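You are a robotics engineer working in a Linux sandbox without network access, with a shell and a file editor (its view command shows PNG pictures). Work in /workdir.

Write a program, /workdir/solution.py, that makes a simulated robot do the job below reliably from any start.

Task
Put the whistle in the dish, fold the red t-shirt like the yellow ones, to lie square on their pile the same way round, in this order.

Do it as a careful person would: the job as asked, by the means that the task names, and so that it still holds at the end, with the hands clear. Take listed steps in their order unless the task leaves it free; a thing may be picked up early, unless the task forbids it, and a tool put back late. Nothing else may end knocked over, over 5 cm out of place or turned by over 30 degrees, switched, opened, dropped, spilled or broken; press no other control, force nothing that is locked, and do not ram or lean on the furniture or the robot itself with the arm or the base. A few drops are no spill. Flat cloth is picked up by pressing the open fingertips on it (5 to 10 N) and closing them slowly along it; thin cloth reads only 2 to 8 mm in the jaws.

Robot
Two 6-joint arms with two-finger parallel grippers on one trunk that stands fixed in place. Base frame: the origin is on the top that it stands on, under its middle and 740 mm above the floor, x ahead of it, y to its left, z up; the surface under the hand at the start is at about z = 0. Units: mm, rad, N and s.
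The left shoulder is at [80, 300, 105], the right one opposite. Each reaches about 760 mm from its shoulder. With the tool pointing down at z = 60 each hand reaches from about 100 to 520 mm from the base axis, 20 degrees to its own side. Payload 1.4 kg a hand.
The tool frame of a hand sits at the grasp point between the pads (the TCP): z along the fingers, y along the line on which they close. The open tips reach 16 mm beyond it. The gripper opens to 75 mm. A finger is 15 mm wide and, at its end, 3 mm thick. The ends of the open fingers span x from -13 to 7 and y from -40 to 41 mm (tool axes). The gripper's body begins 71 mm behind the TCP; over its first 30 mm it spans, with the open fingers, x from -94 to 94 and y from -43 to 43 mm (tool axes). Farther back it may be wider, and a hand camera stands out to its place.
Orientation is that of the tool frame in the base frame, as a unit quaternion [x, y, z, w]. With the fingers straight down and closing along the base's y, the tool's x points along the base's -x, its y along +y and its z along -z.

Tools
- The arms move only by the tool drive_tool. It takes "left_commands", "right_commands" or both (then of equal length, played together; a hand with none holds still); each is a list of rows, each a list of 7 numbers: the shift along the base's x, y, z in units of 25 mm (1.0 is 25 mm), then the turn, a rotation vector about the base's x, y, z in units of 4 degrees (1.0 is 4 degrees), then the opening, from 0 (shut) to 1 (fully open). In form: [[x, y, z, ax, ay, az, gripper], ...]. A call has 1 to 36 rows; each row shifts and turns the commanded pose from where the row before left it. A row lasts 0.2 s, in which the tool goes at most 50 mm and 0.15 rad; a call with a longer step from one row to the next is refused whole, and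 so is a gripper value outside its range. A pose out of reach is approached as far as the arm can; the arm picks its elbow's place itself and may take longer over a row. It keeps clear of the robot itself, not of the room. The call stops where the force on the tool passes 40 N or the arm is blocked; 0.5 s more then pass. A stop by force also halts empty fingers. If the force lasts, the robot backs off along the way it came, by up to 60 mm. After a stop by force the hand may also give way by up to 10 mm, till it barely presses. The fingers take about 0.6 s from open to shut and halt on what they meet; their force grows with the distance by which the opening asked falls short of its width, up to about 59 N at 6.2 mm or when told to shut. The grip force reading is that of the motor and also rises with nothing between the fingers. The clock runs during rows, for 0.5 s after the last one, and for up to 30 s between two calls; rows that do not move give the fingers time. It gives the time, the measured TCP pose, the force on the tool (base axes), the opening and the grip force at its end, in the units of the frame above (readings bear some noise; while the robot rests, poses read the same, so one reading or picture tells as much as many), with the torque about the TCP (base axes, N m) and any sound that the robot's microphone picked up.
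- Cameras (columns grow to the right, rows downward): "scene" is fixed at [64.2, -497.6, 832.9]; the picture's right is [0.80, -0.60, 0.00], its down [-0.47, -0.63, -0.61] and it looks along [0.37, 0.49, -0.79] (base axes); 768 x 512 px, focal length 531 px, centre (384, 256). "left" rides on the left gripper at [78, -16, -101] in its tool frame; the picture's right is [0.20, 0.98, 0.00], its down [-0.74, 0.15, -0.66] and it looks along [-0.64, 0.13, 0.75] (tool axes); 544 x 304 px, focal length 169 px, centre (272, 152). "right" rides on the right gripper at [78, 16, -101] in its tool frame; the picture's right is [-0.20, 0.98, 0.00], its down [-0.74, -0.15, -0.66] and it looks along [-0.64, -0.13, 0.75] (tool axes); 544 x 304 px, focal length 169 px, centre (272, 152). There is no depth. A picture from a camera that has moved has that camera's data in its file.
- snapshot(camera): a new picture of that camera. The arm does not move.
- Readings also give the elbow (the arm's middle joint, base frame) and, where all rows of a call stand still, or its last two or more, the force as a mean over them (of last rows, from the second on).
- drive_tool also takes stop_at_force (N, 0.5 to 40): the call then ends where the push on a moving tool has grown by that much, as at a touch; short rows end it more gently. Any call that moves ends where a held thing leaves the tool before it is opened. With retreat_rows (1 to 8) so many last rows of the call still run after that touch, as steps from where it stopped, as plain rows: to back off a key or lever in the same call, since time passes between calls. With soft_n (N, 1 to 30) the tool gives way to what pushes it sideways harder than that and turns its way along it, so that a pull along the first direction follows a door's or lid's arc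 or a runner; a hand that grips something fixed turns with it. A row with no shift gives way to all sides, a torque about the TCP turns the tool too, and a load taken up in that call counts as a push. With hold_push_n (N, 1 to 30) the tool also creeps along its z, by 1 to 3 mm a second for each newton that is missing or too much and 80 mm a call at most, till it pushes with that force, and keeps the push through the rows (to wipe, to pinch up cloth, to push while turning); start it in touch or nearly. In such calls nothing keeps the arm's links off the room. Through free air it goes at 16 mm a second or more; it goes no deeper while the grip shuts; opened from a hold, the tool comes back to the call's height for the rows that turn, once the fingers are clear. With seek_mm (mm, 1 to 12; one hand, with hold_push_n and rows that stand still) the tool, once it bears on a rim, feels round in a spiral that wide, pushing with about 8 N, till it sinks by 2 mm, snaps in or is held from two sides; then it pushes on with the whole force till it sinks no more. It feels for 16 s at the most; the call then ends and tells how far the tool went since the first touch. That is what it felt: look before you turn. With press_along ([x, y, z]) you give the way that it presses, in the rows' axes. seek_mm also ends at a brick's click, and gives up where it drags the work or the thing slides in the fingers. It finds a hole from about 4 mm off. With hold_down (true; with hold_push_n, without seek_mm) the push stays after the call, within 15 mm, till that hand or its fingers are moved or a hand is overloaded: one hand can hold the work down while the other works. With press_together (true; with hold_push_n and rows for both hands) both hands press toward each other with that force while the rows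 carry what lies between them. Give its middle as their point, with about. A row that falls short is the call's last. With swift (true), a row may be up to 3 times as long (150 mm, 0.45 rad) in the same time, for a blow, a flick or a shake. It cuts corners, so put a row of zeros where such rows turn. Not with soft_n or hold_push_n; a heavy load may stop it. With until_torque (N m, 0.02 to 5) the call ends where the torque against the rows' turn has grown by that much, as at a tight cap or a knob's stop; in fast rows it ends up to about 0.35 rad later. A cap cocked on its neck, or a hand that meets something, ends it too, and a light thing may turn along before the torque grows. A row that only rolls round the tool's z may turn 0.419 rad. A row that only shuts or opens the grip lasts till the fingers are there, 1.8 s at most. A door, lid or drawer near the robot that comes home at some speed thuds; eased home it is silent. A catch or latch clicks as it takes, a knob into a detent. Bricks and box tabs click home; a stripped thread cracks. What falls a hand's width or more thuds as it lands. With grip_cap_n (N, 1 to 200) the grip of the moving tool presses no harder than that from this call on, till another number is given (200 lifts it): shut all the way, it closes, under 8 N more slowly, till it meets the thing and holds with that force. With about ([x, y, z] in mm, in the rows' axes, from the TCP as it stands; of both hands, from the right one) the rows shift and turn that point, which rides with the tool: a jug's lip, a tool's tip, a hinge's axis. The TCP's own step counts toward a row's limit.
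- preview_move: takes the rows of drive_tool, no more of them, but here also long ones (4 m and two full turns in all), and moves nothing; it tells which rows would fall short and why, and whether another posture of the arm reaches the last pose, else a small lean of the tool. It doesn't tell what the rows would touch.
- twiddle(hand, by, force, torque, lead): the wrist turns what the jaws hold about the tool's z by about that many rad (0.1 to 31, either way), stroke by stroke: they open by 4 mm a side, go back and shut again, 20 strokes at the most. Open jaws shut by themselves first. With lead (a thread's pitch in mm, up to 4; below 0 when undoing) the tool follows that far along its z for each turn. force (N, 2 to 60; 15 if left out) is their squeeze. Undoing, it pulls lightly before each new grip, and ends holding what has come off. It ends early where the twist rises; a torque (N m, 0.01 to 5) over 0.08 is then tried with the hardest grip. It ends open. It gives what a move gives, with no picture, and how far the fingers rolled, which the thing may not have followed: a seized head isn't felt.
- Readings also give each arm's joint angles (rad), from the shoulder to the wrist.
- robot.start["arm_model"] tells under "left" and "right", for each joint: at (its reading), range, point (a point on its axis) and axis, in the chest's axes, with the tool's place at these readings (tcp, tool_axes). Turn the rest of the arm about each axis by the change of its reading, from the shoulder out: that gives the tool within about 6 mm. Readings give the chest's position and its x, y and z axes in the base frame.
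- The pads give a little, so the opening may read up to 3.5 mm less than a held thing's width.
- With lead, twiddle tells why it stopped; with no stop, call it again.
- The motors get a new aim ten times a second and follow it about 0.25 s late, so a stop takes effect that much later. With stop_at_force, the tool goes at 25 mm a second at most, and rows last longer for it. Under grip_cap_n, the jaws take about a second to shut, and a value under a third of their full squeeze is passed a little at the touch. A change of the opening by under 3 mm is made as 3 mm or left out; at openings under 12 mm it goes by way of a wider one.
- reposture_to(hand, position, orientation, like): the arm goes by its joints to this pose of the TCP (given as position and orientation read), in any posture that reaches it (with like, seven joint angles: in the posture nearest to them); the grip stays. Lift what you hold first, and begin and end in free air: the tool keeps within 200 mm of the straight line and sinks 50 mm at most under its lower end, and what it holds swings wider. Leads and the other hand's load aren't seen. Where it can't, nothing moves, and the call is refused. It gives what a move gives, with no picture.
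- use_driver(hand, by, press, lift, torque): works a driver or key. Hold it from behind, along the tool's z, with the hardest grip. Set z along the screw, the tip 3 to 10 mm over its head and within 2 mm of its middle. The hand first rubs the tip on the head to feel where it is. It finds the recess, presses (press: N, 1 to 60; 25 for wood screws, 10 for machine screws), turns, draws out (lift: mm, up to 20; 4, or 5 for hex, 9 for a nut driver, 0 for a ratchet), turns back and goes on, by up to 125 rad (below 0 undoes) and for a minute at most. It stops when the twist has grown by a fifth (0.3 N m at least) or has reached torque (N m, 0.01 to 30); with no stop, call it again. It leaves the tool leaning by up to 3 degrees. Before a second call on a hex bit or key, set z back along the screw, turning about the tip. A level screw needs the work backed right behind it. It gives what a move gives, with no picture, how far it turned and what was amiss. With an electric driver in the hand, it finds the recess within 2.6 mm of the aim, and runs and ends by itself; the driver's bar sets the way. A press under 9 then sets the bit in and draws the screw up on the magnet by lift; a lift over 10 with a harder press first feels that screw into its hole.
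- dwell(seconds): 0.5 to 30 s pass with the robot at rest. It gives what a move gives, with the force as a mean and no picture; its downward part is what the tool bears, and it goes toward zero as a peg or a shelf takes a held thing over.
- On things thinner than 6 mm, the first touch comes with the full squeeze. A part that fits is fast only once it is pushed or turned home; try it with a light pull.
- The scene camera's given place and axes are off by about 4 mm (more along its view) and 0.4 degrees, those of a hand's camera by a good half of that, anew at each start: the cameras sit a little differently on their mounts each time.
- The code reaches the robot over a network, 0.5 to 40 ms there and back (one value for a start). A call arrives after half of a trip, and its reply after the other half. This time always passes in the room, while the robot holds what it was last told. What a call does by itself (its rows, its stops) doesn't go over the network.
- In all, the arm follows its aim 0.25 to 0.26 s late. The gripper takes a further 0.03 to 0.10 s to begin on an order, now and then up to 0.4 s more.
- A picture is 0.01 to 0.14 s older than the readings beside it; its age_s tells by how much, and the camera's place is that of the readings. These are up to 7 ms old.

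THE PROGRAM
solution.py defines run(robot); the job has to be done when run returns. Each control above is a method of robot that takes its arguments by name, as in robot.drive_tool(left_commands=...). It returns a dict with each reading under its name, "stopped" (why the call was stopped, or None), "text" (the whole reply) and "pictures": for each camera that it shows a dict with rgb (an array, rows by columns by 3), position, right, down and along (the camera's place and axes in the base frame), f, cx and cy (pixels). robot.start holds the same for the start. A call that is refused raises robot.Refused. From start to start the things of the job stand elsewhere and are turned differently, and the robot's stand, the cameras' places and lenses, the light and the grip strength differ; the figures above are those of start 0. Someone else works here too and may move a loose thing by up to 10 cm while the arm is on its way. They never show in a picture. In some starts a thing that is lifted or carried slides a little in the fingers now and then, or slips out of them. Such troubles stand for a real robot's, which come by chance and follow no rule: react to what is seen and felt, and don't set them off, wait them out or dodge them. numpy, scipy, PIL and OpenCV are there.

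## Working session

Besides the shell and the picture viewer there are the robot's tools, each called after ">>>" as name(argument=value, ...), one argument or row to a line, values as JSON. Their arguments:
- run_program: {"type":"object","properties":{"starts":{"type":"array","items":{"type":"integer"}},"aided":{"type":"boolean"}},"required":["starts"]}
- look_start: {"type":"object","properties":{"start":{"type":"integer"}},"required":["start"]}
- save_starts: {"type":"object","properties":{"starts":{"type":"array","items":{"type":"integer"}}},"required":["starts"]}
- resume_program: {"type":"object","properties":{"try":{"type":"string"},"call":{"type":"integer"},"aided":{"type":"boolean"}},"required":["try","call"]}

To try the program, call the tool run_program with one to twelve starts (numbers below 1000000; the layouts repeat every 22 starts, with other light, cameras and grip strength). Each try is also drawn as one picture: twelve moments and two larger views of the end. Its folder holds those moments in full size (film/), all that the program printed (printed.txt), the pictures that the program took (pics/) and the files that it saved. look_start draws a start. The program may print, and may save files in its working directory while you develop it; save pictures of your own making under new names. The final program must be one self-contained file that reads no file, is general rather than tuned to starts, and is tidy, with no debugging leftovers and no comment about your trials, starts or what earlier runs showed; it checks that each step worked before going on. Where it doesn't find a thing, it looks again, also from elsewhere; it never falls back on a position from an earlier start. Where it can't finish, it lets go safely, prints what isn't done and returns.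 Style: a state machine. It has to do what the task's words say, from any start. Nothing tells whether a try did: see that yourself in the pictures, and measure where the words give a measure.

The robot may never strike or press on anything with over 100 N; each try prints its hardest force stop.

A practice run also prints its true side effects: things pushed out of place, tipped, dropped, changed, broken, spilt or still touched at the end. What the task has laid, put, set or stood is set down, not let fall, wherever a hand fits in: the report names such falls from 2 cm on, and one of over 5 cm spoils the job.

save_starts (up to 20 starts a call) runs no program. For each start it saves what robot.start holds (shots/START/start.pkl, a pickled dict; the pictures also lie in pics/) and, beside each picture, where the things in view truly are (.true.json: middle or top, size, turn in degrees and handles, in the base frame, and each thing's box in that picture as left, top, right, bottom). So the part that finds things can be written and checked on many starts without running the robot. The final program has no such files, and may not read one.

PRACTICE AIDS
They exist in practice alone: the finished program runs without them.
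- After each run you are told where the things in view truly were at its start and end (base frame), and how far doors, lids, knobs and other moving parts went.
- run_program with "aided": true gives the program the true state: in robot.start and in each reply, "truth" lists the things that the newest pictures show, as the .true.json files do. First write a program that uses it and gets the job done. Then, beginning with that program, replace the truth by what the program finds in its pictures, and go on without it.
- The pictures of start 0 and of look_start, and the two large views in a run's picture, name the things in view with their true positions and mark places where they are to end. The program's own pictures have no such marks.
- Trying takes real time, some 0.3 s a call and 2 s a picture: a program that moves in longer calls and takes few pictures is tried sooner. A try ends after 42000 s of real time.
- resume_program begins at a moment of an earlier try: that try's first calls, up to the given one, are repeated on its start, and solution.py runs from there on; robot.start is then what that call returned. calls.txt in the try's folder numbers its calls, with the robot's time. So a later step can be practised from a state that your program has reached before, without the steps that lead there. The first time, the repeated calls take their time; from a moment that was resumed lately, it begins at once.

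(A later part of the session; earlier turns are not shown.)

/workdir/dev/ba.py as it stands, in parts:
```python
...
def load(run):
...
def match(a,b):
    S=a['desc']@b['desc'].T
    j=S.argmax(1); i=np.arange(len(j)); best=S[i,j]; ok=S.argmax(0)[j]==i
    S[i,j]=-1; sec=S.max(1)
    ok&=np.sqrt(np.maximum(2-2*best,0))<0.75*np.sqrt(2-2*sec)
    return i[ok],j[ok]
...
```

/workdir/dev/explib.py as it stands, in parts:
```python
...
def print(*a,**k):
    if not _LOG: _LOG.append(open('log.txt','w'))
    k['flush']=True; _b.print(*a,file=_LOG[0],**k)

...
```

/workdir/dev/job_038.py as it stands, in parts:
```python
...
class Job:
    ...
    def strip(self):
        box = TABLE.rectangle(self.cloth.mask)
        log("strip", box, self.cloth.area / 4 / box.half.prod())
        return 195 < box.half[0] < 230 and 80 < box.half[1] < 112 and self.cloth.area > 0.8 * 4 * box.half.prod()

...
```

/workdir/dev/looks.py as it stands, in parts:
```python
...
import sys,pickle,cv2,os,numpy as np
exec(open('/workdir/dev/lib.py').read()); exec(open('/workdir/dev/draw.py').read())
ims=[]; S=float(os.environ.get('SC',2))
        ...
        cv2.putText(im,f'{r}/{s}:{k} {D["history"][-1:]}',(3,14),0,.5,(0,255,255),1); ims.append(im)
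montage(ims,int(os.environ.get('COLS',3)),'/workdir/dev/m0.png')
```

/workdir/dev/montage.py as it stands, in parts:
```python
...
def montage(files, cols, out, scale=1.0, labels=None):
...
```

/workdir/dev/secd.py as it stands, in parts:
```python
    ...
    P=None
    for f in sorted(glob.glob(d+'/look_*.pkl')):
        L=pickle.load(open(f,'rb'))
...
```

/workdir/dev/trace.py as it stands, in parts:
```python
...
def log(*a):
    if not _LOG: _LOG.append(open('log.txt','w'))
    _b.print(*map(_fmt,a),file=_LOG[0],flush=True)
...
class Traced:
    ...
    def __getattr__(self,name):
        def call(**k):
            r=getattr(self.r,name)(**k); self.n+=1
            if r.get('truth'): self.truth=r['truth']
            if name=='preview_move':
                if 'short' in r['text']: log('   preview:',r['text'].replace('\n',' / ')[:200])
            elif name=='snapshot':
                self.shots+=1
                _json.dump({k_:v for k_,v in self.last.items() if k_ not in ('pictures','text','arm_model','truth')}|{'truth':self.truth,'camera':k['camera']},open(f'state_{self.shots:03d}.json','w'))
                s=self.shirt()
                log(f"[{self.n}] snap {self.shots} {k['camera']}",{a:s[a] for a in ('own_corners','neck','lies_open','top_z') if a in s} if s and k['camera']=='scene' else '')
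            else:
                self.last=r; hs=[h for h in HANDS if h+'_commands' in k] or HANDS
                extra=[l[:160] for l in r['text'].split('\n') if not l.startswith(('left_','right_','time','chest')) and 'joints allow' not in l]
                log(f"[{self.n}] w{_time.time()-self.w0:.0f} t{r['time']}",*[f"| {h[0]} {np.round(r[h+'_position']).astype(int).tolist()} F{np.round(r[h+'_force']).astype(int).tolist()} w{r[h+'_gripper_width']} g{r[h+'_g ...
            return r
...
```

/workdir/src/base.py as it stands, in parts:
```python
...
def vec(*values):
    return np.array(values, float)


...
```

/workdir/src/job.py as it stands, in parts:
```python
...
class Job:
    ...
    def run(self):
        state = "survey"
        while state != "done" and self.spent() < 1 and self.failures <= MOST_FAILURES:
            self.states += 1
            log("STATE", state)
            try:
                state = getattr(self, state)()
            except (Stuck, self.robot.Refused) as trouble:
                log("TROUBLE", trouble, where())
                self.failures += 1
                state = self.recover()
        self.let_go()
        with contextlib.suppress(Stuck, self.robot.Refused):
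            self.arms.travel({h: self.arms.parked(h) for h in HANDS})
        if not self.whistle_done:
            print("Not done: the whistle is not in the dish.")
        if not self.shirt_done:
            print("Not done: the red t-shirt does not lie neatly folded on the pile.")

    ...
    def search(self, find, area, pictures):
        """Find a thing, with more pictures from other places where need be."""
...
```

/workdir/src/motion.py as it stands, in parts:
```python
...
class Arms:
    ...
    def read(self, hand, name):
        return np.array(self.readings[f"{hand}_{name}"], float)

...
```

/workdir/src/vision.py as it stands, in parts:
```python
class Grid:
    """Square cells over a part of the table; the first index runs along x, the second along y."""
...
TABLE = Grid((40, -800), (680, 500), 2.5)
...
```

```bash
cd /workdir; cat > dev/skew.py <<'E'
import sys,glob,re,numpy as np
A=[]
for d in [d for r in sys.argv[1].split(',') for d in sorted(glob.glob(f'/workdir/runs/{r}_start*'))]:
    T=open(d+'/log.txt').read(); parts=T.split('STATE stack')
    for i,part in enumerate(parts[1:]):
        if 'ON PILE' not in part.split('STATE inspect')[0]: continue
        part=part.split('STATE inspect')[0]; L=part.split('\n')
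        N0=np.array(eval(re.findall(r'neck:(\[.*?\])',parts[i])[-1]))
        bx=[float(v) for v in re.findall(r'squared <(.*?),(.*?) (.*?)d (.*?)x(.*?)>',parts[i])[-1]]
        yaw=np.radians(bx[2]); side=np.array([np.sin(yaw),-np.cos(yaw),0]); along=np.array([np.cos(yaw),np.sin(yaw),0])
        N=[np.array(eval(m)) for m in re.findall(r'neck:(\[.*?\])',part)]
        rt=re.findall(r'route (\[\[.*?\]\]) (\S+) <(.*?),(.*?) (.*?)d',part)[-1]; P=np.array(eval(rt[0])); py=np.radians(float(rt[4])); left=np.array([-np.sin(py),np.cos(py),0]); out=np.array([np.cos(py),np.sin(py),0]); pc=np.array([float(rt[2]),float(rt[3]),0])
        S=[[np.array(eval(v)) for v in re.findall(r'(\[.*?\])',l)] for l in L if l.startswith('      l ')]
        k=[i for i,l in enumerate(L) if l.startswith('PEEK')]
        def meas(line,s): 
            p=[np.array(eval(v),float) for v in re.findall(r'\| . (\[.*?\])',line)]; return p[0]+16*s[1],p[1]+16*s[4]
        l,r=meas(L[k[0]-1],S[9]); l2,r2=meas(L[k[1]-1],S[-1])
        w=re.findall(r'\] w([\d.]+) g',L[k[0]-1])
        row=[(N0-np.array([bx[0],bx[1],0]))@side,(N0-P.mean(0))@side,(P[0]-P[1])@along,S[9][0][2]-S[9][3][2],l[2]-r[2],((l+r)/2-pc)@left,(N[0]-(l+r)/2)@left,(N[0]-pc)@left,(N[1]-pc)@left,((l2+r2)/2-pc)@left,(l2-r2)@out,bx[2],bx[0]]
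        print(d[-12:],'N-box %4.0f N-grip %4.0f | gripline %4.0f cmd dz %4.0f meas dz %4.0f | hands lat %4.0f N-hands %4.0f N hang %4.0f N end %4.0f | end lat %4.0f end dx %4.0f | yaw %3.0f x %3.0f'%tuple(row),w)
        A.append([int(d[-12:-9])]+row)
A=np.array(A)
for r in sorted(set(A[:,0])): print(r,A[A[:,0]==r,1:].mean(0).round(),A[A[:,0]==r,1:].std(0).round())
np.save('/tmp/skew.npy',A)
E
python3 dev/skew.py 057,059,060
```

```text
057_start230 N-box    7 N-grip    2 | gripline  -13 cmd dz  -13 meas dz  -13 | hands lat   -5 N-hands    6 N hang    1 N end   14 | end lat    8 end dx  -11 | yaw  85 x 248 ['6.2', '5.1']
057_start230 N-box   14 N-grip   10 | gripline  -12 cmd dz  -12 meas dz  -14 | hands lat   -5 N-hands   14 N hang    9 N end    2 | end lat    6 end dx  -18 | yaw  87 x 223 ['6.6', '5.1']
057_start231 N-box   11 N-grip    6 | gripline    0 cmd dz    0 meas dz    6 | hands lat  -17 N-hands   25 N hang    8 N end   -4 | end lat   -2 end dx   -4 | yaw  90 x 256 ['7.0', '7.3']
057_start232 N-box   -7 N-grip  -16 | gripline  -20 cmd dz  -20 meas dz  -21 | hands lat  -25 N-hands   19 N hang   -6 N end  -11 | end lat  -10 end dx  -21 | yaw  96 x 280 ['5.3', '4.0']
057_start232 N-box    4 N-grip   -4 | gripline   -7 cmd dz   -8 meas dz   -9 | hands lat  -19 N-hands   36 N hang   17 N end   -2 | end lat   -9 end dx   -9 | yaw  90 x 260 ['5.9', '6.9']
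057_start233 N-box  -13 N-grip  -19 | gripline   -4 cmd dz   -3 meas dz   -4 | hands lat  -11 N-hands   -4 N hang  -14 N end   -8 | end lat    6 end dx    4 | yaw  87 x 266 ['5.7', '6.2']
057_start234 N-box  -19 N-grip  -24 | gripline    7 cmd dz    8 meas dz    7 | hands lat  -26 N-hands   18 N hang   -8 N end  -18 | end lat  -11 end dx   16 | yaw  75 x 245 ['4.8', '5.7']
057_start235 N-box   27 N-grip   21 | gripline    4 cmd dz    5 meas dz    8 | hands lat  -13 N-hands   21 N hang    8 N end   11 | end lat   -4 end dx    1 | yaw  82 x 241 ['3.0', '5.9']
057_start236 N-box    6 N-grip   -0 | gripline   -7 cmd dz   -6 meas dz   -2 | hands lat  -24 N-hands   24 N hang    0 N end   -9 | end lat   -7 end dx   -6 | yaw  86 x 268 ['7.1', '5.4']
057_start237 N-box    9 N-grip    3 | gripline   -6 cmd dz   -7 meas dz   -1 | hands lat  -14 N-hands   15 N hang    2 N end    6 | end lat   -1 end dx  -11 | yaw  83 x 247 ['6.5', '7.5']
057_start238 N-box   12 N-grip    7 | gripline   -3 cmd dz   -3 meas dz   -7 | hands lat  -12 N-hands   28 N hang   17 N end   16 | end lat    1 end dx   -3 | yaw  85 x 257 ['6.7', '6.6']
057_start238 N-box    9 N-grip    4 | gripline  -13 cmd dz  -14 meas dz  -12 | hands lat   -8 N-hands   24 N hang   16 N end   11 | end lat    5 end dx  -12 | yaw  87 x 258 ['6.1', '5.1']
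057_start239 N-box   14 N-grip    6 | gripline    4 cmd dz    3 meas dz    9 | hands lat  -26 N-hands   19 N hang   -7 N end   -1 | end lat  -14 end dx    6 | yaw  87 x 239 ['6.3', '6.7']
057_start240 N-box    5 N-grip   -3 | gripline   16 cmd dz   17 meas dz   18 | hands lat  -10 N-hands   37 N hang   27 N end   -6 | end lat    7 end dx    5 | yaw  93 x 240 ['4.1', '6.7']
057_start241 N-box    7 N-grip    2 | gripline   10 cmd dz   11 meas dz   10 | hands lat  -21 N-hands   29 N hang    8 N end    8 | end lat   -6 end dx    7 | yaw  81 x 250 ['7.0', '7.7']
059_start242 N-box   -8 N-grip  -15 | gripline   -8 cmd dz   -9 meas dz  -11 | hands lat   -2 N-hands   28 N hang   26 N end   -1 | end lat    7 end dx  -11 | yaw  89 x 218 ['6.4', '6.4']
059_start243 N-box  -15 N-grip  -21 | gripline  -19 cmd dz  -19 meas dz  -21 | hands lat    5 N-hands   25 N hang   30 N end   16 | end lat   20 end dx   -9 | yaw 100 x 261 ['6.9', '6.8']
059_start244 N-box  -23 N-grip  -29 | gripline   -3 cmd dz   -3 meas dz   -3 | hands lat   -6 N-hands    1 N hang   -5 N end  -26 | end lat   12 end dx   -4 | yaw  89 x 221 ['5.9', '7.3']
059_start245 N-box   17 N-grip   11 | gripline  -10 cmd dz  -11 meas dz  -12 | hands lat   -7 N-hands   36 N hang   29 N end   27 | end lat    1 end dx  -15 | yaw  88 x 194 ['6.5', '3.8']
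059_start246 N-box    6 N-grip   -0 | gripline   -9 cmd dz   -9 meas dz  -10 | hands lat  -11 N-hands   -5 N hang  -16 N end   19 | end lat   -1 end dx    1 | yaw  81 x 227 ['7.0', '6.6']
059_start248 N-box    9 N-grip    2 | gripline    2 cmd dz    1 meas dz    2 | hands lat  -16 N-hands   13 N hang   -3 N end   -5 | end lat   -2 end dx   -4 | yaw  84 x 238 ['6.5', '5.4']
059_start250 N-box   26 N-grip   18 | gripline   18 cmd dz   18 meas dz   16 | hands lat   -8 N-hands   37 N hang   29 N end   28 | end lat    0 end dx   20 | yaw  78 x 203 ['6.9', '6.1']
059_start251 N-box    2 N-grip   -3 | gripline   -9 cmd dz  -10 meas dz  -14 | hands lat   -3 N-hands   27 N hang   24 N end    3 | end lat    7 end dx   -6 | yaw  92 x 270 ['5.4', '6.8']
059_start252 N-box   15 N-grip   10 | gripline    3 cmd dz    2 meas dz    2 | hands lat  -16 N-hands    5 N hang  -11 N end    8 | end lat    1 end dx    2 | yaw  90 x 244 ['6.1', '7.5']
059_start253 N-box    4 N-grip   -3 | gripline   -6 cmd dz   -6 meas dz   -6 | hands lat  -10 N-hands    3 N hang   -7 N end   27 | end lat    5 end dx   -1 | yaw  83 x 230 ['5.5', '6.2']
060_start254 N-box   -3 N-grip  -10 | gripline  -10 cmd dz  -10 meas dz  -11 | hands lat   -5 N-hands   28 N hang   23 N end   11 | end lat    8 end dx   -6 | yaw  85 x 293 ['6.9', '5.3']
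060_start255 N-box   35 N-grip   29 | gripline  -11 cmd dz  -12 meas dz   -8 | hands lat   -6 N-hands   32 N hang   26 N end   31 | end lat    6 end dx   -5 | yaw  83 x 261 ['6.6', '5.9']
060_start256 N-box    5 N-grip    1 | gripline  -22 cmd dz  -23 meas dz  -20 | hands lat    1 N-hands   41 N hang   43 N end   55 | end lat   16 end dx  -15 | yaw  94 x 285 ['7.2', '2.2']
060_start257 N-box    2 N-grip   -3 | gripline   -2 cmd dz   -3 meas dz   -0 | hands lat   -9 N-hands    8 N hang   -1 N end   25 | end lat    4 end dx   -8 | yaw  83 x 287 ['6.6', '6.5']
060_start258 N-box    6 N-grip   -1 | gripline  -10 cmd dz  -12 meas dz  -12 | hands lat  -14 N-hands   60 N hang   47 N end   61 | end lat    1 end dx  -12 | yaw  93 x 311 ['6.0', '3.5']
060_start259 N-box    7 N-grip    1 | gripline   -5 cmd dz   -5 meas dz   -4 | hands lat   -9 N-hands   27 N hang   18 N end   14 | end lat   -1 end dx   -9 | yaw  89 x 264 ['6.7', '7.3']
060_start260 N-box   17 N-grip   10 | gripline  -12 cmd dz  -11 meas dz  -11 | hands lat   -9 N-hands   35 N hang   26 N end   40 | end lat    2 end dx   -9 | yaw  91 x 281 ['5.5', '4.1']
060_start261 N-box   30 N-grip   23 | gripline   11 cmd dz   11 meas dz   11 | hands lat   -8 N-hands   68 N hang   60 N end   64 | end lat    3 end dx    6 | yaw  87 x 272 ['5.4', '2.7']
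060_start262 N-box   23 N-grip   17 | gripline   -6 cmd dz   -6 meas dz  -10 | hands lat  -17 N-hands   43 N hang   26 N end   23 | end lat    4 end dx  -11 | yaw  87 x 266 ['7.4', '4.8']
060_start263 N-box   12 N-grip    7 | gripline   -4 cmd dz   -3 meas dz   -4 | hands lat  -17 N-hands   34 N hang   17 N end   29 | end lat   -1 end dx   -7 | yaw  88 x 303 ['5.2', '6.6']
060_start267 N-box    9 N-grip    3 | gripline   -5 cmd dz   -7 meas dz   -7 | hands lat  -22 N-hands   20 N hang   -2 N end   11 | end lat  -11 end dx  -11 | yaw  84 x 278 ['5.5', '4.4']
57.0 [  6.  -0.  -3.  -3.  -2. -16.  21.   5.   1.  -2.  -4.  86. 252.] [11. 11. 10. 10. 11.  7. 10. 11. 10.  7. 10.  5. 14.]
59.0 [  3.  -3.  -4.  -5.  -6.  -7.  17.  10.  10.   5.  -3.  87. 231.] [14. 14.  9. 10. 10.  6. 15. 18. 17.  6.  9.  6. 23.]
60.0 [ 13.   7.  -7.  -7.  -7. -10.  36.  26.  33.   3.  -8.  88. 282.] [11. 11.  8.  8.  7.  6. 16. 18. 18.  6.  5.  4. 15.]
```

```bash
cd /workdir; cat > dev/stk2.py <<'E'
import sys,glob,re
for d in [d for r in sys.argv[1].split(',') for d in sorted(glob.glob(f'/workdir/runs/{r}_start*'))]:
    txt=open(d+'/log.txt').read(); parts=txt.split('STATE stack')
    for i,part in enumerate(parts[1:]):
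        body=part.split('STATE')[0]
        if '\nstack ' not in body: continue
        pre,post=body.split('\nstack ')
        rows=[l for l in pre.split('\n') if re.match(r'\[\d+\] w',l)][-2:]+[l for l in post.split('\n') if re.match(r'\[\d+\] w',l)][:2]
        h=sys.argv[2]
        f=lambda l:' '.join(f'{p} Fz{F} w{w} g{g}' for p,F,w,g in re.findall(r'\| '+h+r' (\[.*?\]) F\[.*?, .*?, (.*?)\] w([\d.]+) g(\d+)',l))
        w=lambda l:' '.join(f'w{w} g{g}' for p,F,w,g in re.findall(r'\| '+h+r' (\[.*?\]) F\[.*?, .*?, (.*?)\] w([\d.]+) g(\d+)',l))
        g=post.split('\n')[1]; g=g[g.index(h+' ['):].split(' r ')[0]
        print(d[-12:-9],d[-3:],g.replace('0.','.').replace('0,',',').replace('0]',']') if 0 else g,'|',f(rows[0]),'|',f(rows[1]),'|',w(rows[2]),w(rows[3]),re.findall(r'aim '+h+r'\w+ .*miss (.*)',pre))
E
python3 dev/stk2.py 057,059,060 r; grep -n "def take" -A32 src/motion.py; diff dev/old/src_057/motion.py src/motion.py;  diff dev/old/src_057/plan.py src/plan.py
```

```text
057 230 r [201,-28,10] z[0.70,0,-0.70] y[-0.20,0.90,-0.20] | [191, -27, 42] Fz0 w56.2 g0 | [203, -43, 29] Fz6 w6.6 g28 | w6.6 g28 w5.1 g59 ['[5,1,0] 0.30']
057 230 r [168,-36,10] z[0.60,0,-0.80] y[-0.30,0.90,-0.20] | [161, -37, 29] Fz2 w55.8 g0 | [172, -50, 27] Fz6 w6.2 g37 | w5.9 g36 w5.1 g59 ['[-1,2,0] 1']
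057 231 r [204,11,10] z[0.30,-0.20,-0.90] y[-0.10,1,-0.20] | [198, 14, 30] Fz1 w56.0 g0 | [204, 1, 26] Fz7 w8.1 g37 | w7.6 g35 w7.3 g34 ['[0,-2,0] 1']
057 232 r [213,20,12] z[0.50,-0,-0.90] y[-0.30,0.90,-0.20] | [206, 24, 32] Fz4 w56.4 g0 | [221, 10, 31] Fz6 w4.6 g54 | w4.6 g54 w4.0 g54 ['[4,-9,0] 1']
057 232 r [205,20,10] z[0.30,-0.10,-0.90] y[-0.10,1,-0.10] | [201, 21, 27] Fz8 w56.1 g0 | [205, 3, 31] Fz9 w7.6 g34 | w7.3 g32 w6.9 g30 ['[2,-10,0] 1']
057 233 r [200,4,12] z[0.50,-0.30,-0.80] y[0,1,-0.30] | [195, 8, 29] Fz2 w56.4 g0 | [198, -10, 27] Fz8 w7.0 g33 | w6.5 g30 w5.9 g27 ['[-0,-12,0] 0.30']
057 234 r [195,4,10] z[0.50,-0.20,-0.80] y[0.10,1,-0.20] | [189, 10, 27] Fz7 w56.4 g0 | [191, -7, 28] Fz7 w6.0 g40 | w6.0 g40 w5.7 g37 ['[-1,-5,0] 1']
057 235 r [210,22,10] z[0.30,-0.20,-0.90] y[-0.10,1,-0.20] | [206, 24, 48] Fz0 w56.4 g0 | [209, 9, 26] Fz5 w6.3 g35 | w6.3 g34 w5.9 g32 ['[5,-8,0] 0.30']
057 235 r [228,9,10] z[0.40,-0.20,-0.90] y[0,1,-0.20] | [223, 13, 30] Fz1 w55.8 g0 | [223, -3, 25] Fz9 w7.3 g32 | w7.3 g32 w6.9 g31 ['[14,-11,0] 0.30']
057 236 r [239,20,10] z[0.50,-0.10,-0.80] y[-0,1,-0.20] | [232, 26, 29] Fz1 w56.1 g0 | [239, 11, 27] Fz6 w5.8 g59 | w5.4 g59 w5.4 g59 ['[11,-12,0] 0.30']
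057 237 r [220,-1,10] z[0.30,-0.30,-0.90] y[0.10,1,-0.20] | [217, 3, 27] Fz1 w55.9 g0 | [220, -11, 26] Fz7 w7.9 g40 | w7.6 g39 w7.5 g38 ['[5,-23,0] 0.30']
057 238 r [209,28,10] z[0.50,-0.10,-0.80] y[-0.10,1,-0.20] | [198, 33, 29] Fz2 w56.5 g0 | [206, 20, 24] Fz6 w7.2 g30 | w7.0 g29 w6.6 g26 ['[0,-5,0] 1']
057 238 r [203,38,10] z[0.50,-0.10,-0.80] y[-0.10,1,-0.20] | [198, 39, 33] Fz2 w55.7 g0 | [207, 25, 26] Fz9 w6.6 g35 | w6.4 g33 w5.1 g55 ['[0,-2,0] 1']
057 239 r [193,1,10] z[0.10,-0.20,-1] y[-0.20,1,-0.20] | [192, 4, 31] Fz1 w59.9 g0 | [196, -13, 26] Fz8 w7.2 g35 | w7.0 g33 w6.7 g32 ['[1,-5,0] 1']
057 240 r [175,4,12] z[0.10,-0.20,-1] y[-0.40,0.90,-0.30] | [173, 8, 47] Fz0 w59.7 g0 | [181, -12, 29] Fz7 w7.3 g36 | w7.1 g34 w6.7 g32 ['[4,-12,0] 1']
057 241 r [214,4,10] z[0.50,-0.30,-0.80] y[0.20,1,-0.20] | [207, 9, 32] Fz1 w56.3 g0 | [207, -4, 25] Fz8 w8.8 g36 | w8.8 g35 w7.7 g29 ['[0,2,0] 0.30']
059 242 r [153,-68,10] z[0.70,-0.10,-0.80] y[-0.10,1,-0.20] | [142, -71, 36] Fz0 w56.0 g0 | [150, -84, 25] Fz6 w7.0 g35 | w7.0 g35 w6.4 g31 ['[-2,12,0] 0.30']
059 243 r [166,-65,12] z[0.70,0.10,-0.70] y[-0.30,0.90,-0.10] | [159, -67, 31] Fz5 w55.6 g0 | [171, -80, 30] Fz7 w7.2 g38 | w7.0 g37 w6.8 g36 ['[-4,12,0] 0.30']
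059 244 r [147,-67,10] z[0.70,0.10,-0.80] y[-0.20,1,-0.10] | [137, -68, 25] Fz4 w55.7 g0 | [147, -82, 26] Fz5 w7.8 g36 | w7.6 g35 w7.3 g33 ['[0,0,0] 1']
059 245 r [174,-74,9] z[0.50,-0,-0.90] y[-0.30,0.90,-0.20] | [164, -71, 26] Fz2 w56.0 g0 | [178, -86, 22] Fz7 w4.5 g52 | w4.5 g52 w3.8 g52 ['[32,-11,0] 0.30']
059 246 r [225,-120,12] z[0.60,-0.30,-0.80] y[0.10,1,-0.30] | [218, -108, 28] Fz1 w59.8 g0 | [225, -133, 20] Fz6 w7.0 g35 | w6.8 g33 w6.8 g34 ['[0,0,0] 1']
059 246 r [185,-90,12] z[0.10,-0.20,-1] y[-0.10,1,-0.30] | [184, -87, 30] Fz0 w56.1 g0 | [189, -106, 24] Fz8 w7.5 g40 | w7.3 g40 w6.6 g35 ['[1,-7,0] 1']
059 247 r [250,-101,14] z[0.60,-0.30,-0.70] y[0.10,0.90,-0.30] | [242, -82, 31] Fz3 w64.3 g0 | [246, -112, 24] Fz5 w7.6 g9 | w4.1 g58 w3.9 g58 ['[24,-6,0] 0.30']
059 248 r [194,-94,10] z[0.70,-0.10,-0.80] y[-0.20,1,-0.20] | [184, -96, 25] Fz2 w55.8 g0 | [194, -111, 22] Fz5 w6.8 g31 | w6.5 g31 w5.4 g54 ['[2,-7,0] 1']
059 250 r [146,-95,10] z[0.60,-0.10,-0.80] y[-0.10,1,-0.20] | [143, -93, 24] Fz1 w60.3 g0 | [150, -111, 19] Fz7 w6.9 g34 | w6.7 g34 w6.1 g30 ['[-5,-1,0] 0.30']
059 250 r [152,-72,9] z[0.50,-0,-0.90] y[-0.20,1,-0.20] | [146, -70, 24] Fz1 w55.6 g0 | [154, -85, 19] Fz7 w4.4 g42 | w4.2 g42 w3.8 g39 ['[7,4,0] 0.30']
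059 251 r [215,-83,13] z[0.70,-0.10,-0.70] y[-0.20,0.90,-0.30] | [202, -80, 32] Fz8 w55.6 g0 | [213, -99, 29] Fz4 w7.2 g38 | w7.0 g37 w6.8 g35 ['[12,18,0] 0.30']
059 252 r [203,-93,12] z[0.70,-0.10,-0.70] y[-0.20,0.90,-0.30] | [191, -93, 28] Fz8 w55.5 g0 | [199, -110, 27] Fz7 w7.8 g45 | w7.7 g44 w7.5 g43 ['[12,2,0] 0.30']
059 253 r [195,-83,10] z[0.60,-0,-0.80] y[-0.20,1,-0.20] | [186, -83, 22] Fz8 w56.1 g0 | [197, -98, 23] Fz5 w6.6 g39 | w6.6 g38 w6.2 g36 ['[16,-4,0] 0.30']
060 254 r [240,19,12] z[0.70,-0.10,-0.70] y[-0.10,0.90,-0.30] | [231, 24, 35] Fz7 w55.4 g0 | [242, 9, 31] Fz6 w6.7 g34 | w6.4 g31 w5.3 g54 ['[0,0,0] 0.30']
060 255 r [220,38,10] z[0.50,-0.10,-0.80] y[-0.10,1,-0.20] | [211, 43, 29] Fz0 w56.1 g0 | [218, 28, 26] Fz7 w6.3 g44 | w6.3 g44 w5.9 g41 ['[0,0,0] 0.30']
060 256 r [216,19,12] z[0.60,-0,-0.80] y[-0.30,0.90,-0.20] | [207, 23, 31] Fz1 w56.4 g0 | [217, 7, 25] Fz6 w5.0 g8 | w2.4 g60 w2.2 g60 ['[-1,5,0] 1']
060 257 r [249,-12,12] z[0.70,-0.20,-0.70] y[-0,0.90,-0.40] | [238, -5, 26] Fz6 w55.8 g0 | [246, -25, 23] Fz6 w7.0 g34 | w6.9 g33 w6.5 g32 ['[0,0,0] 0.30']
060 258 r [249,-10,12] z[0.60,-0.10,-0.80] y[-0.20,0.90,-0.30] | [239, -9, 29] Fz2 w59.5 g0 | [251, -26, 26] Fz6 w4.0 g59 | w4.0 g59 w3.5 g59 ['[-0,-6,0] 0.30']
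060 259 r [215,10,10] z[0.40,-0.10,-0.90] y[-0.10,1,-0.20] | [206, 13, 26] Fz7 w55.7 g0 | [214, -3, 28] Fz8 w8.1 g38 | w8.1 g37 w7.3 g33 ['[1,-7,0] 1']
060 260 r [220,18,12] z[0.50,-0.10,-0.80] y[-0.30,0.90,-0.30] | [213, 23, 30] Fz1 w56.4 g0 | [227, 6, 23] Fz6 w4.8 g56 | w4.6 g56 w4.1 g55 ['[0,0,0] 1']
060 261 r [224,12,10] z[0.50,-0.10,-0.80] y[-0.20,1,-0.20] | [216, 12, 28] Fz2 w56.4 g0 | [223, 1, 18] Fz7 w5.4 g6 | w3.2 g57 w2.7 g57 ['[1,-7,0] 1']
060 262 r [222,15,10] z[0.50,-0.10,-0.90] y[-0.20,1,-0.20] | [213, 19, 28] Fz4 w55.9 g0 | [220, 4, 27] Fz6 w5.9 g40 | w5.5 g40 w4.8 g35 ['[0,0,0] 1']
060 262 r [232,14,12] z[0.60,-0.10,-0.80] y[-0.20,0.90,-0.30] | [224, 15, 32] Fz1 w55.9 g0 | [234, 0, 27] Fz6 w6.7 g42 | w6.7 g40 w6.3 g40 ['[0,0,0] 1']
060 263 r [253,-1,12] z[0.60,-0.10,-0.80] y[-0.10,1,-0.30] | [246, 2, 30] Fz1 w55.6 g0 | [256, -12, 22] Fz5 w7.1 g38 | w7.0 g38 w6.6 g36 ['[0,0,0] 0.30']
060 267 r [238,-54,12] z[0.70,-0.10,-0.70] y[-0.10,0.90,-0.30] | [225, -52, 25] Fz0 w56.6 g0 | [237, -68, 21] Fz6 w6.4 g28 | w6.2 g26 w4.4 g52 ['[0,0,0] 0.30']
141:    def take(self, grasps):
142-        """Set the fingertips down and close them along the table."""
143-        down, press = {h: g.pose for h, g in grasps.items()}, dict(hold_push_n=6, press_along=[0, 0, -1], grip_cap_n=200)
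144-        rows = self.path({h: p._replace(position=p.position + 22 * UP) for h, p in down.items()}, pace=(18, 0.14))
145-        self.play(rows + self.path(down, rows[-1], pace=(8.1, 0.14)), slack=50)
146-        rows = [{h: Pose(down[h].position + shut * (g.follow + g.pose.axes[:, 0]), down[h].axes, g.pose.grip * (1 - shut))
147-                 for h, g in grasps.items()} for shut in [0] * 7 + [0.25, 0.5, 0.75, 1, 1]]
148-        try:
149-            self.play(rows, slack=70, **press)
150-        except Stuck:
151-            if "left the tool" not in str(self.readings["stopped"]):
152-                raise
153-            self.play([self.shifted(grasps, 0, 0.0)] * 4, **press)
154-        self.settle(grasps, 12.0)
155-        self.check_hold(grasps)
156-
157-    def check_hold(self, hands):
158-        if min(self.width(h) for h in hands) < 0.75:
159-            raise Stuck("a hand is empty")
160-
161-    def release(self, hands, grip=0.3, brushes=()):
162-        """Open a little, draw the fingers out along their length or brush the cloth's edge flat with them, and rise."""
163-        start = {h: self.aim[h]._replace(grip=grip) for h in hands}
164-        rows = [{h: p._replace(position=p.position - 0.6 * k * p.axes[:, 2]) for h, p in start.items()} for k in (1, 2, 3, 4)]
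165-        away = {h: (27 + grip * OPEN_MM / 2) * brushes[h] + max(2.2 * self.width(h), 9) * UP if h in brushes
166-                else -30 * p.axes[:, 2] for h, p in start.items()}
167-        stops = self.plan.track(start, [{h: p._replace(position=p.position + away[h] + up * UP + self.outward(h, p) * share)
168-                                         for h, p in start.items()} for up, share in ((0, 0.4), (55, 1))])
169-        self.play(rows + self.through(stops, rows[-1], pace=(30, 0.2), by_joints=True), slack=80)
170-        self.settle(hands)
171-
172-    def outward(self, hand, pose):
173-        """The shift that takes a hand out of the cramped ring round its arm's base."""
111,112c111,118
<     def parked(self, hand):
<         return Pose(*self.kin[hand].forward(LOOKOUTS[0][hand]), self.grip[hand])
---
>     def parked(self, hand, lookout=0):
>         return Pose(*self.kin[hand].forward(LOOKOUTS[lookout][hand]), self.grip[hand])
> 
>     def part(self):
>         """Take arms that have come close away from each other."""
>         self.settle(HANDS)
>         self.move(*({h: Pose(*self.kin[h].forward(q), self.grip[h]) for h, q in joints.items()}
>                     for joints in self.plan.parting({h: self.joints(h) for h in HANDS})), by_joints=True)
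138c144
<         rows = self.path({h: p._replace(position=p.position + 22 * UP) for h, p in down.items()}, pace=(25, 0.14))
---
>         rows = self.path({h: p._replace(position=p.position + 22 * UP) for h, p in down.items()}, pace=(18, 0.14))
159c165,166
<         away = {h: 38 * brushes[h] + 9 * UP if h in brushes else -30 * p.axes[:, 2] for h, p in start.items()}
---
>         away = {h: (27 + grip * OPEN_MM / 2) * brushes[h] + max(2.2 * self.width(h), 9) * UP if h in brushes
>                 else -30 * p.axes[:, 2] for h, p in start.items()}
62a63
>     NUDGES = 0.06 * (np.indices((3,) * 6).reshape(6, -1).T - 1)
84c85
<     def crowding(self, balls, other_balls):
---
>     def crowding(self, balls, other_balls, room=50):
87c88
<         return np.maximum(35 - distance, 0) / 11
---
>         return np.maximum(room - distance, 0) / 16
94a96,108
>     def parting(self, joints):
>         """Small steps of both arms' joints that lead up and apart, until there is plenty of room."""
>         for _ in range(8):
>             if not self.crowding(*(self.balls(h, q) for h, q in joints.items()), 120):
>                 return
>             for hand, kin in self.kin.items():
>                 tried = np.clip(joints[hand] + self.NUDGES, kin.low + 0.03, kin.high - 0.03)
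>                 balls = self.balls(hand, tried)
>                 costs = (self.crowding(balls, self.balls(other(hand), joints[other(hand)]), 150) + norm(self.NUDGES)
>                          + np.maximum(25 - self.clearance(balls), 0) / 5 + np.maximum(120 - balls[:, -1, 2], 0) / 20)
>                 joints[hand] = tried[costs.argmin()]
>             yield dict(joints)
> 
128c142
<                 spot.tilts, np.radians(np.arange(-32, 49, 8)), np.linspace(-1, 1, 7) * min(spot.play, 1.35),
---
>                 spot.tilts, np.radians(np.linspace(-30, 45, 11)), np.linspace(-1, 1, 7) * min(spot.play, 1.35),
136a151
>             joints, margin = kin.inverse(positions, axes)
141c156,157
<                      + 9.0 * (kin.inverse(positions, axes)[1] < 0.05) + (kin.inverse(positions + 45 * UP, axes)[1] < 0.03))
---
>                      + np.maximum(12 - self.clearance(self.balls(hand, joints)), 0) / 10
>                      + 9.0 * (margin < 0.05) + (kin.inverse(positions + 45 * UP, axes)[1] < 0.03))
```

```bash
cd /workdir; cat dev/looks.py; cat dev/draw.py; cat dev/lib.py; cat > dev/pk.py <<'E'
"""pk.py RUN[,RUN] step: top views after a step, with the grasp points of the next"""
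exec(open('/workdir/dev/lib.py').read()); exec(open('/workdir/dev/draw.py').read())
import re
ims=[]; S=float(os.environ.get('SC',1.3)); step=sys.argv[2]; H=dict(half=(150,130)).get(step,(240,120))
for d in [d for r in sys.argv[1].split(',') for d in sorted(glob.glob(f'/workdir/runs/{r}_start*'))]:
    if sys.argv[3:] and d[-3:] not in sys.argv[3:]: continue
    T=open(d+'/log.txt').read()
    for f in sorted(glob.glob(d+'/look_*.pkl')):
        n=int(f[-6:-4])
        if not re.search(rf'LOOK {n} call \d+ \[{step}',T): continue
        D=pickle.load(open(f,'rb')); after=T.split(f'LOOK {n} call')[1].split('LOOK')[0]
        b=re.findall(r'squared <(.*?),(.*?) (.*?)d (.*?)x(.*?)>',after)
        if not b: continue
        b=[float(v) for v in b[0]]; c=vec(b[0],b[1],0)
        g=Grid((-H[1],-H[0]),(H[1],H[0]),1/S); P=g.points+c
        ij=(P[...,:2]-TABLE.points[0,0,:2])/2.5
        im=cv2.remap(D['im'],np.float32(ij[...,1]),np.float32(ij[...,0]),cv2.INTER_CUBIC)[::-1,::-1].copy()
        px=lambda p:(int((H[0]-(p[1]-c[1]))*S),int((H[1]-(p[0]-c[0]))*S))
        for m in re.findall(r'(?:route|turn) (\[\[.*?\]\])',after)[-1:]:
            for p in eval(m): cv2.circle(im,px(p),5,(0,255,0),1)
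        s=[t for t in D['truth'] or [] if t['name']=='red t-shirt']
        for t in s:
            cv2.circle(im,px(t['neck']),3,(255,255,255),-1)
            for p in t['own_corners']: cv2.circle(im,px(p),3,(0,0,255),-1)
        post=after.split('\nstack ')[-1]; w=re.findall(r'\] w([\d.]+) g',post.split('PEEK')[0].strip().split('\n')[-1])
        cv2.putText(im,f"{d[-12:-9]}/{d[-3:]}.{n} {' '.join(w)}",(3,14),0,.5,(255,255,0),1); ims.append(im[...,::-1])
montage(ims,int(os.environ.get('COLS',4)),'/workdir/dev/m0.png')
E
python3 dev/pk.py 060 half
```

```text
"""looks.py run/start:look ...: top views of those looks"""
import sys,pickle,cv2,os,numpy as np
exec(open('/workdir/dev/lib.py').read()); exec(open('/workdir/dev/draw.py').read())
ims=[]; S=float(os.environ.get('SC',2))
for a in sys.argv[1:]:
    r,rest=a.split('/'); s,ks=rest.split(':')
    for k in ks.split(','):
        D=pickle.load(open(f'/workdir/runs/{r}_start{s}/look_{int(k):02d}.pkl','rb'))
        im=D['im'][16:190,100:350][::-1,::-1,::-1]; im=cv2.resize(im,None,fx=S,fy=S,interpolation=cv2.INTER_CUBIC)
        g=np.float32(im); im=np.uint8(np.clip(g*1.1+1.2*(g-cv2.GaussianBlur(g,(0,0),6)),0,255))
        cv2.putText(im,f'{r}/{s}:{k} {D["history"][-1:]}',(3,14),0,.5,(0,255,255),1); ims.append(im)
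montage(ims,int(os.environ.get('COLS',3)),'/workdir/dev/m0.png')
def px(p): return np.int32(np.round(np.stack([TABLE.points.shape[1]-1-(p[...,1]-TABLE.low[1])/TABLE.cell,TABLE.points.shape[0]-1-(p[...,0]-TABLE.low[0])/TABLE.cell],-1)))
def paint(pics,z=6):
    C,Q=(np.array(a) for a in zip(*(p.flatten(TABLE,z) for p in pics))); W=Q[...,None]**3
    c=(C*W).sum(0)/(W.sum(0)+1e-12); im=np.clip(np.exp(c)*125-8,0,255)*(Q.max(0)>0)[...,None]
    return disp(np.uint8(im)[...,::-1])
def draw_fit(im,F):
    for p,m in zip(px(F.place(F.OUTLINE)),F.matched): cv2.circle(im,p.tolist(),1,(0,255,0) if m>.5 else (255,128,0),-1)
    return im
def crop(im,y0=-660,y1=180): 
    return im[24:240,int((500-y1)/2.5):int((500-y0)/2.5)]
import sys; sys.path.insert(0,'/workdir/dev')
from util import *
log=print
for _f in ('src/base.py','src/plan.py','src/motion.py','src/vision.py','src/things.py','src/shirt.py','dev/armmodel.py'):
    if os.path.exists('/workdir/'+_f): exec(open('/workdir/'+_f).read())
KIN={h:Kinematics(h,ARM_MODEL[h]) for h in HANDS}
def disp(im): return np.ascontiguousarray(im[::-1,::-1])
```

View /workdir/dev/m0.png

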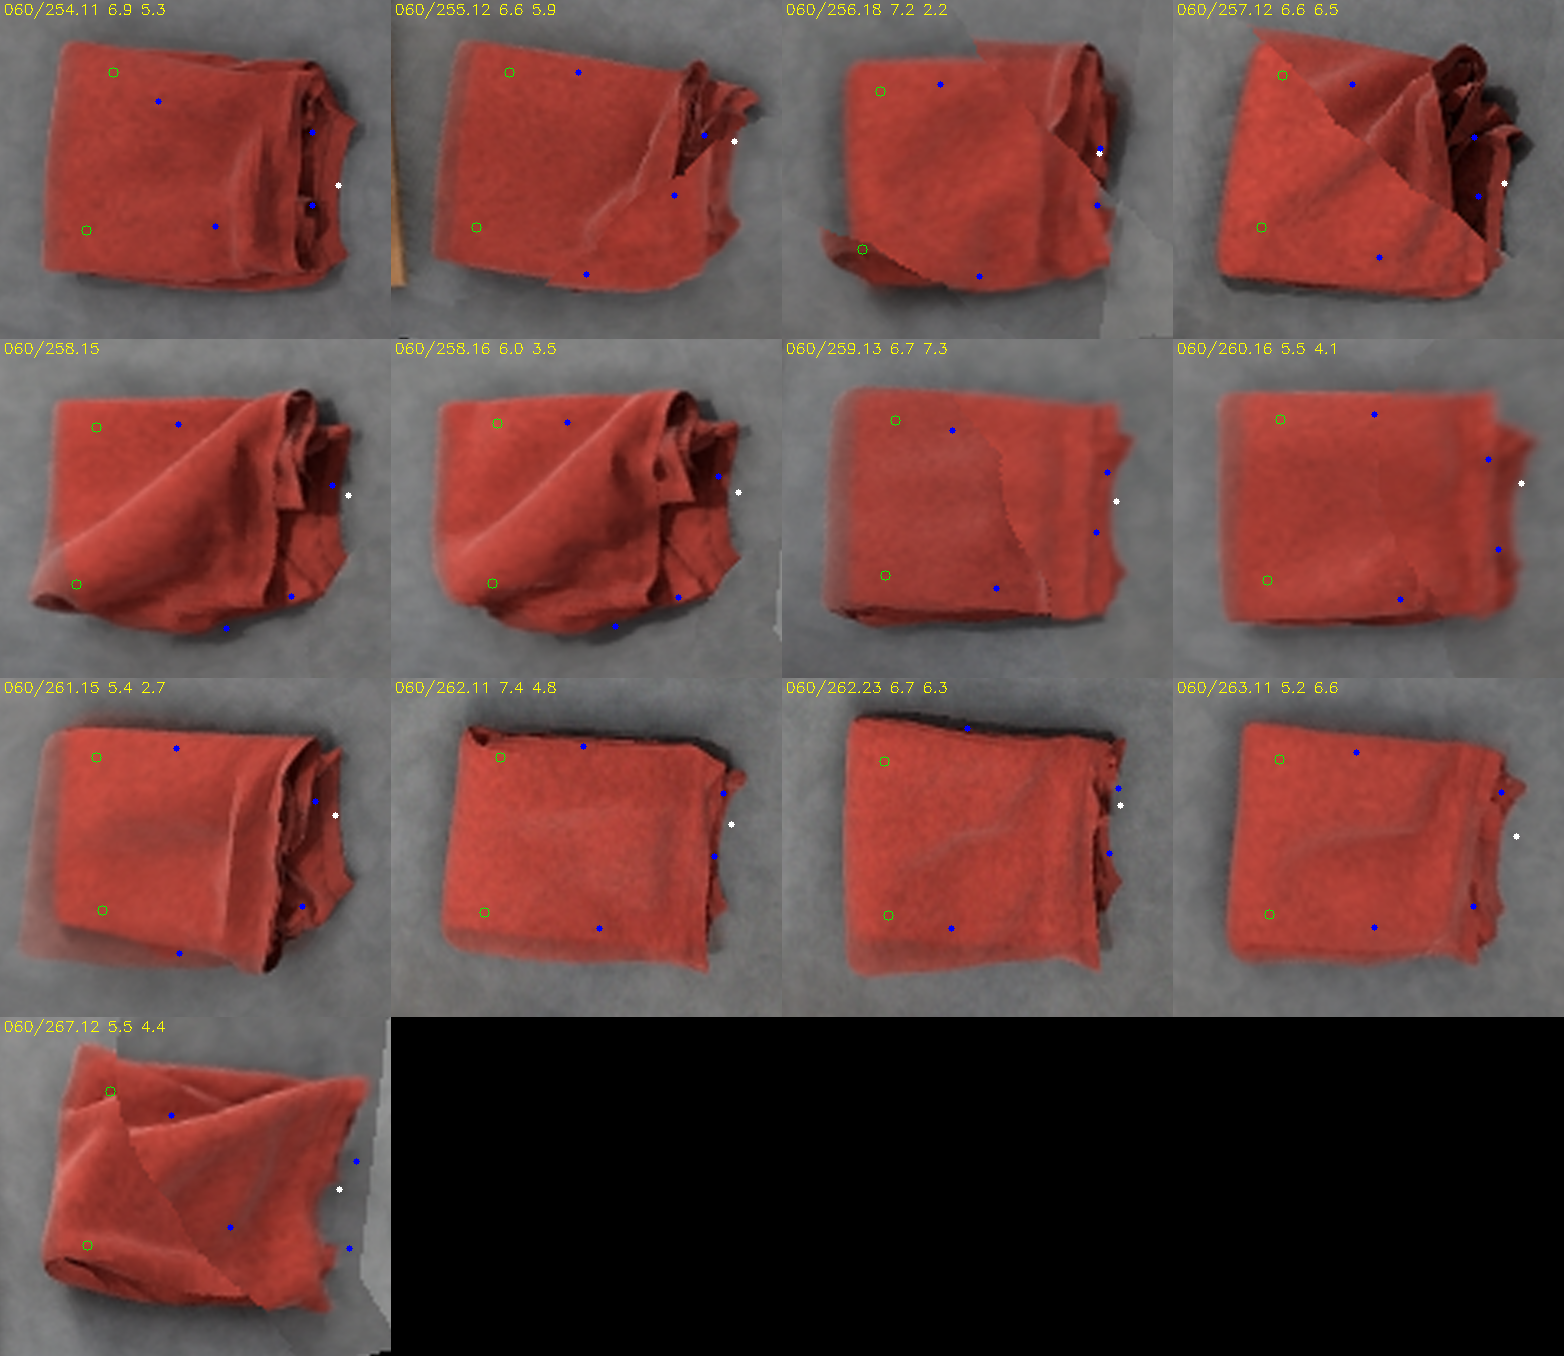

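```bash
cd /workdir; SC=1.1 COLS=5 python3 dev/pk.py 057 half
```

```text
(no output)
```

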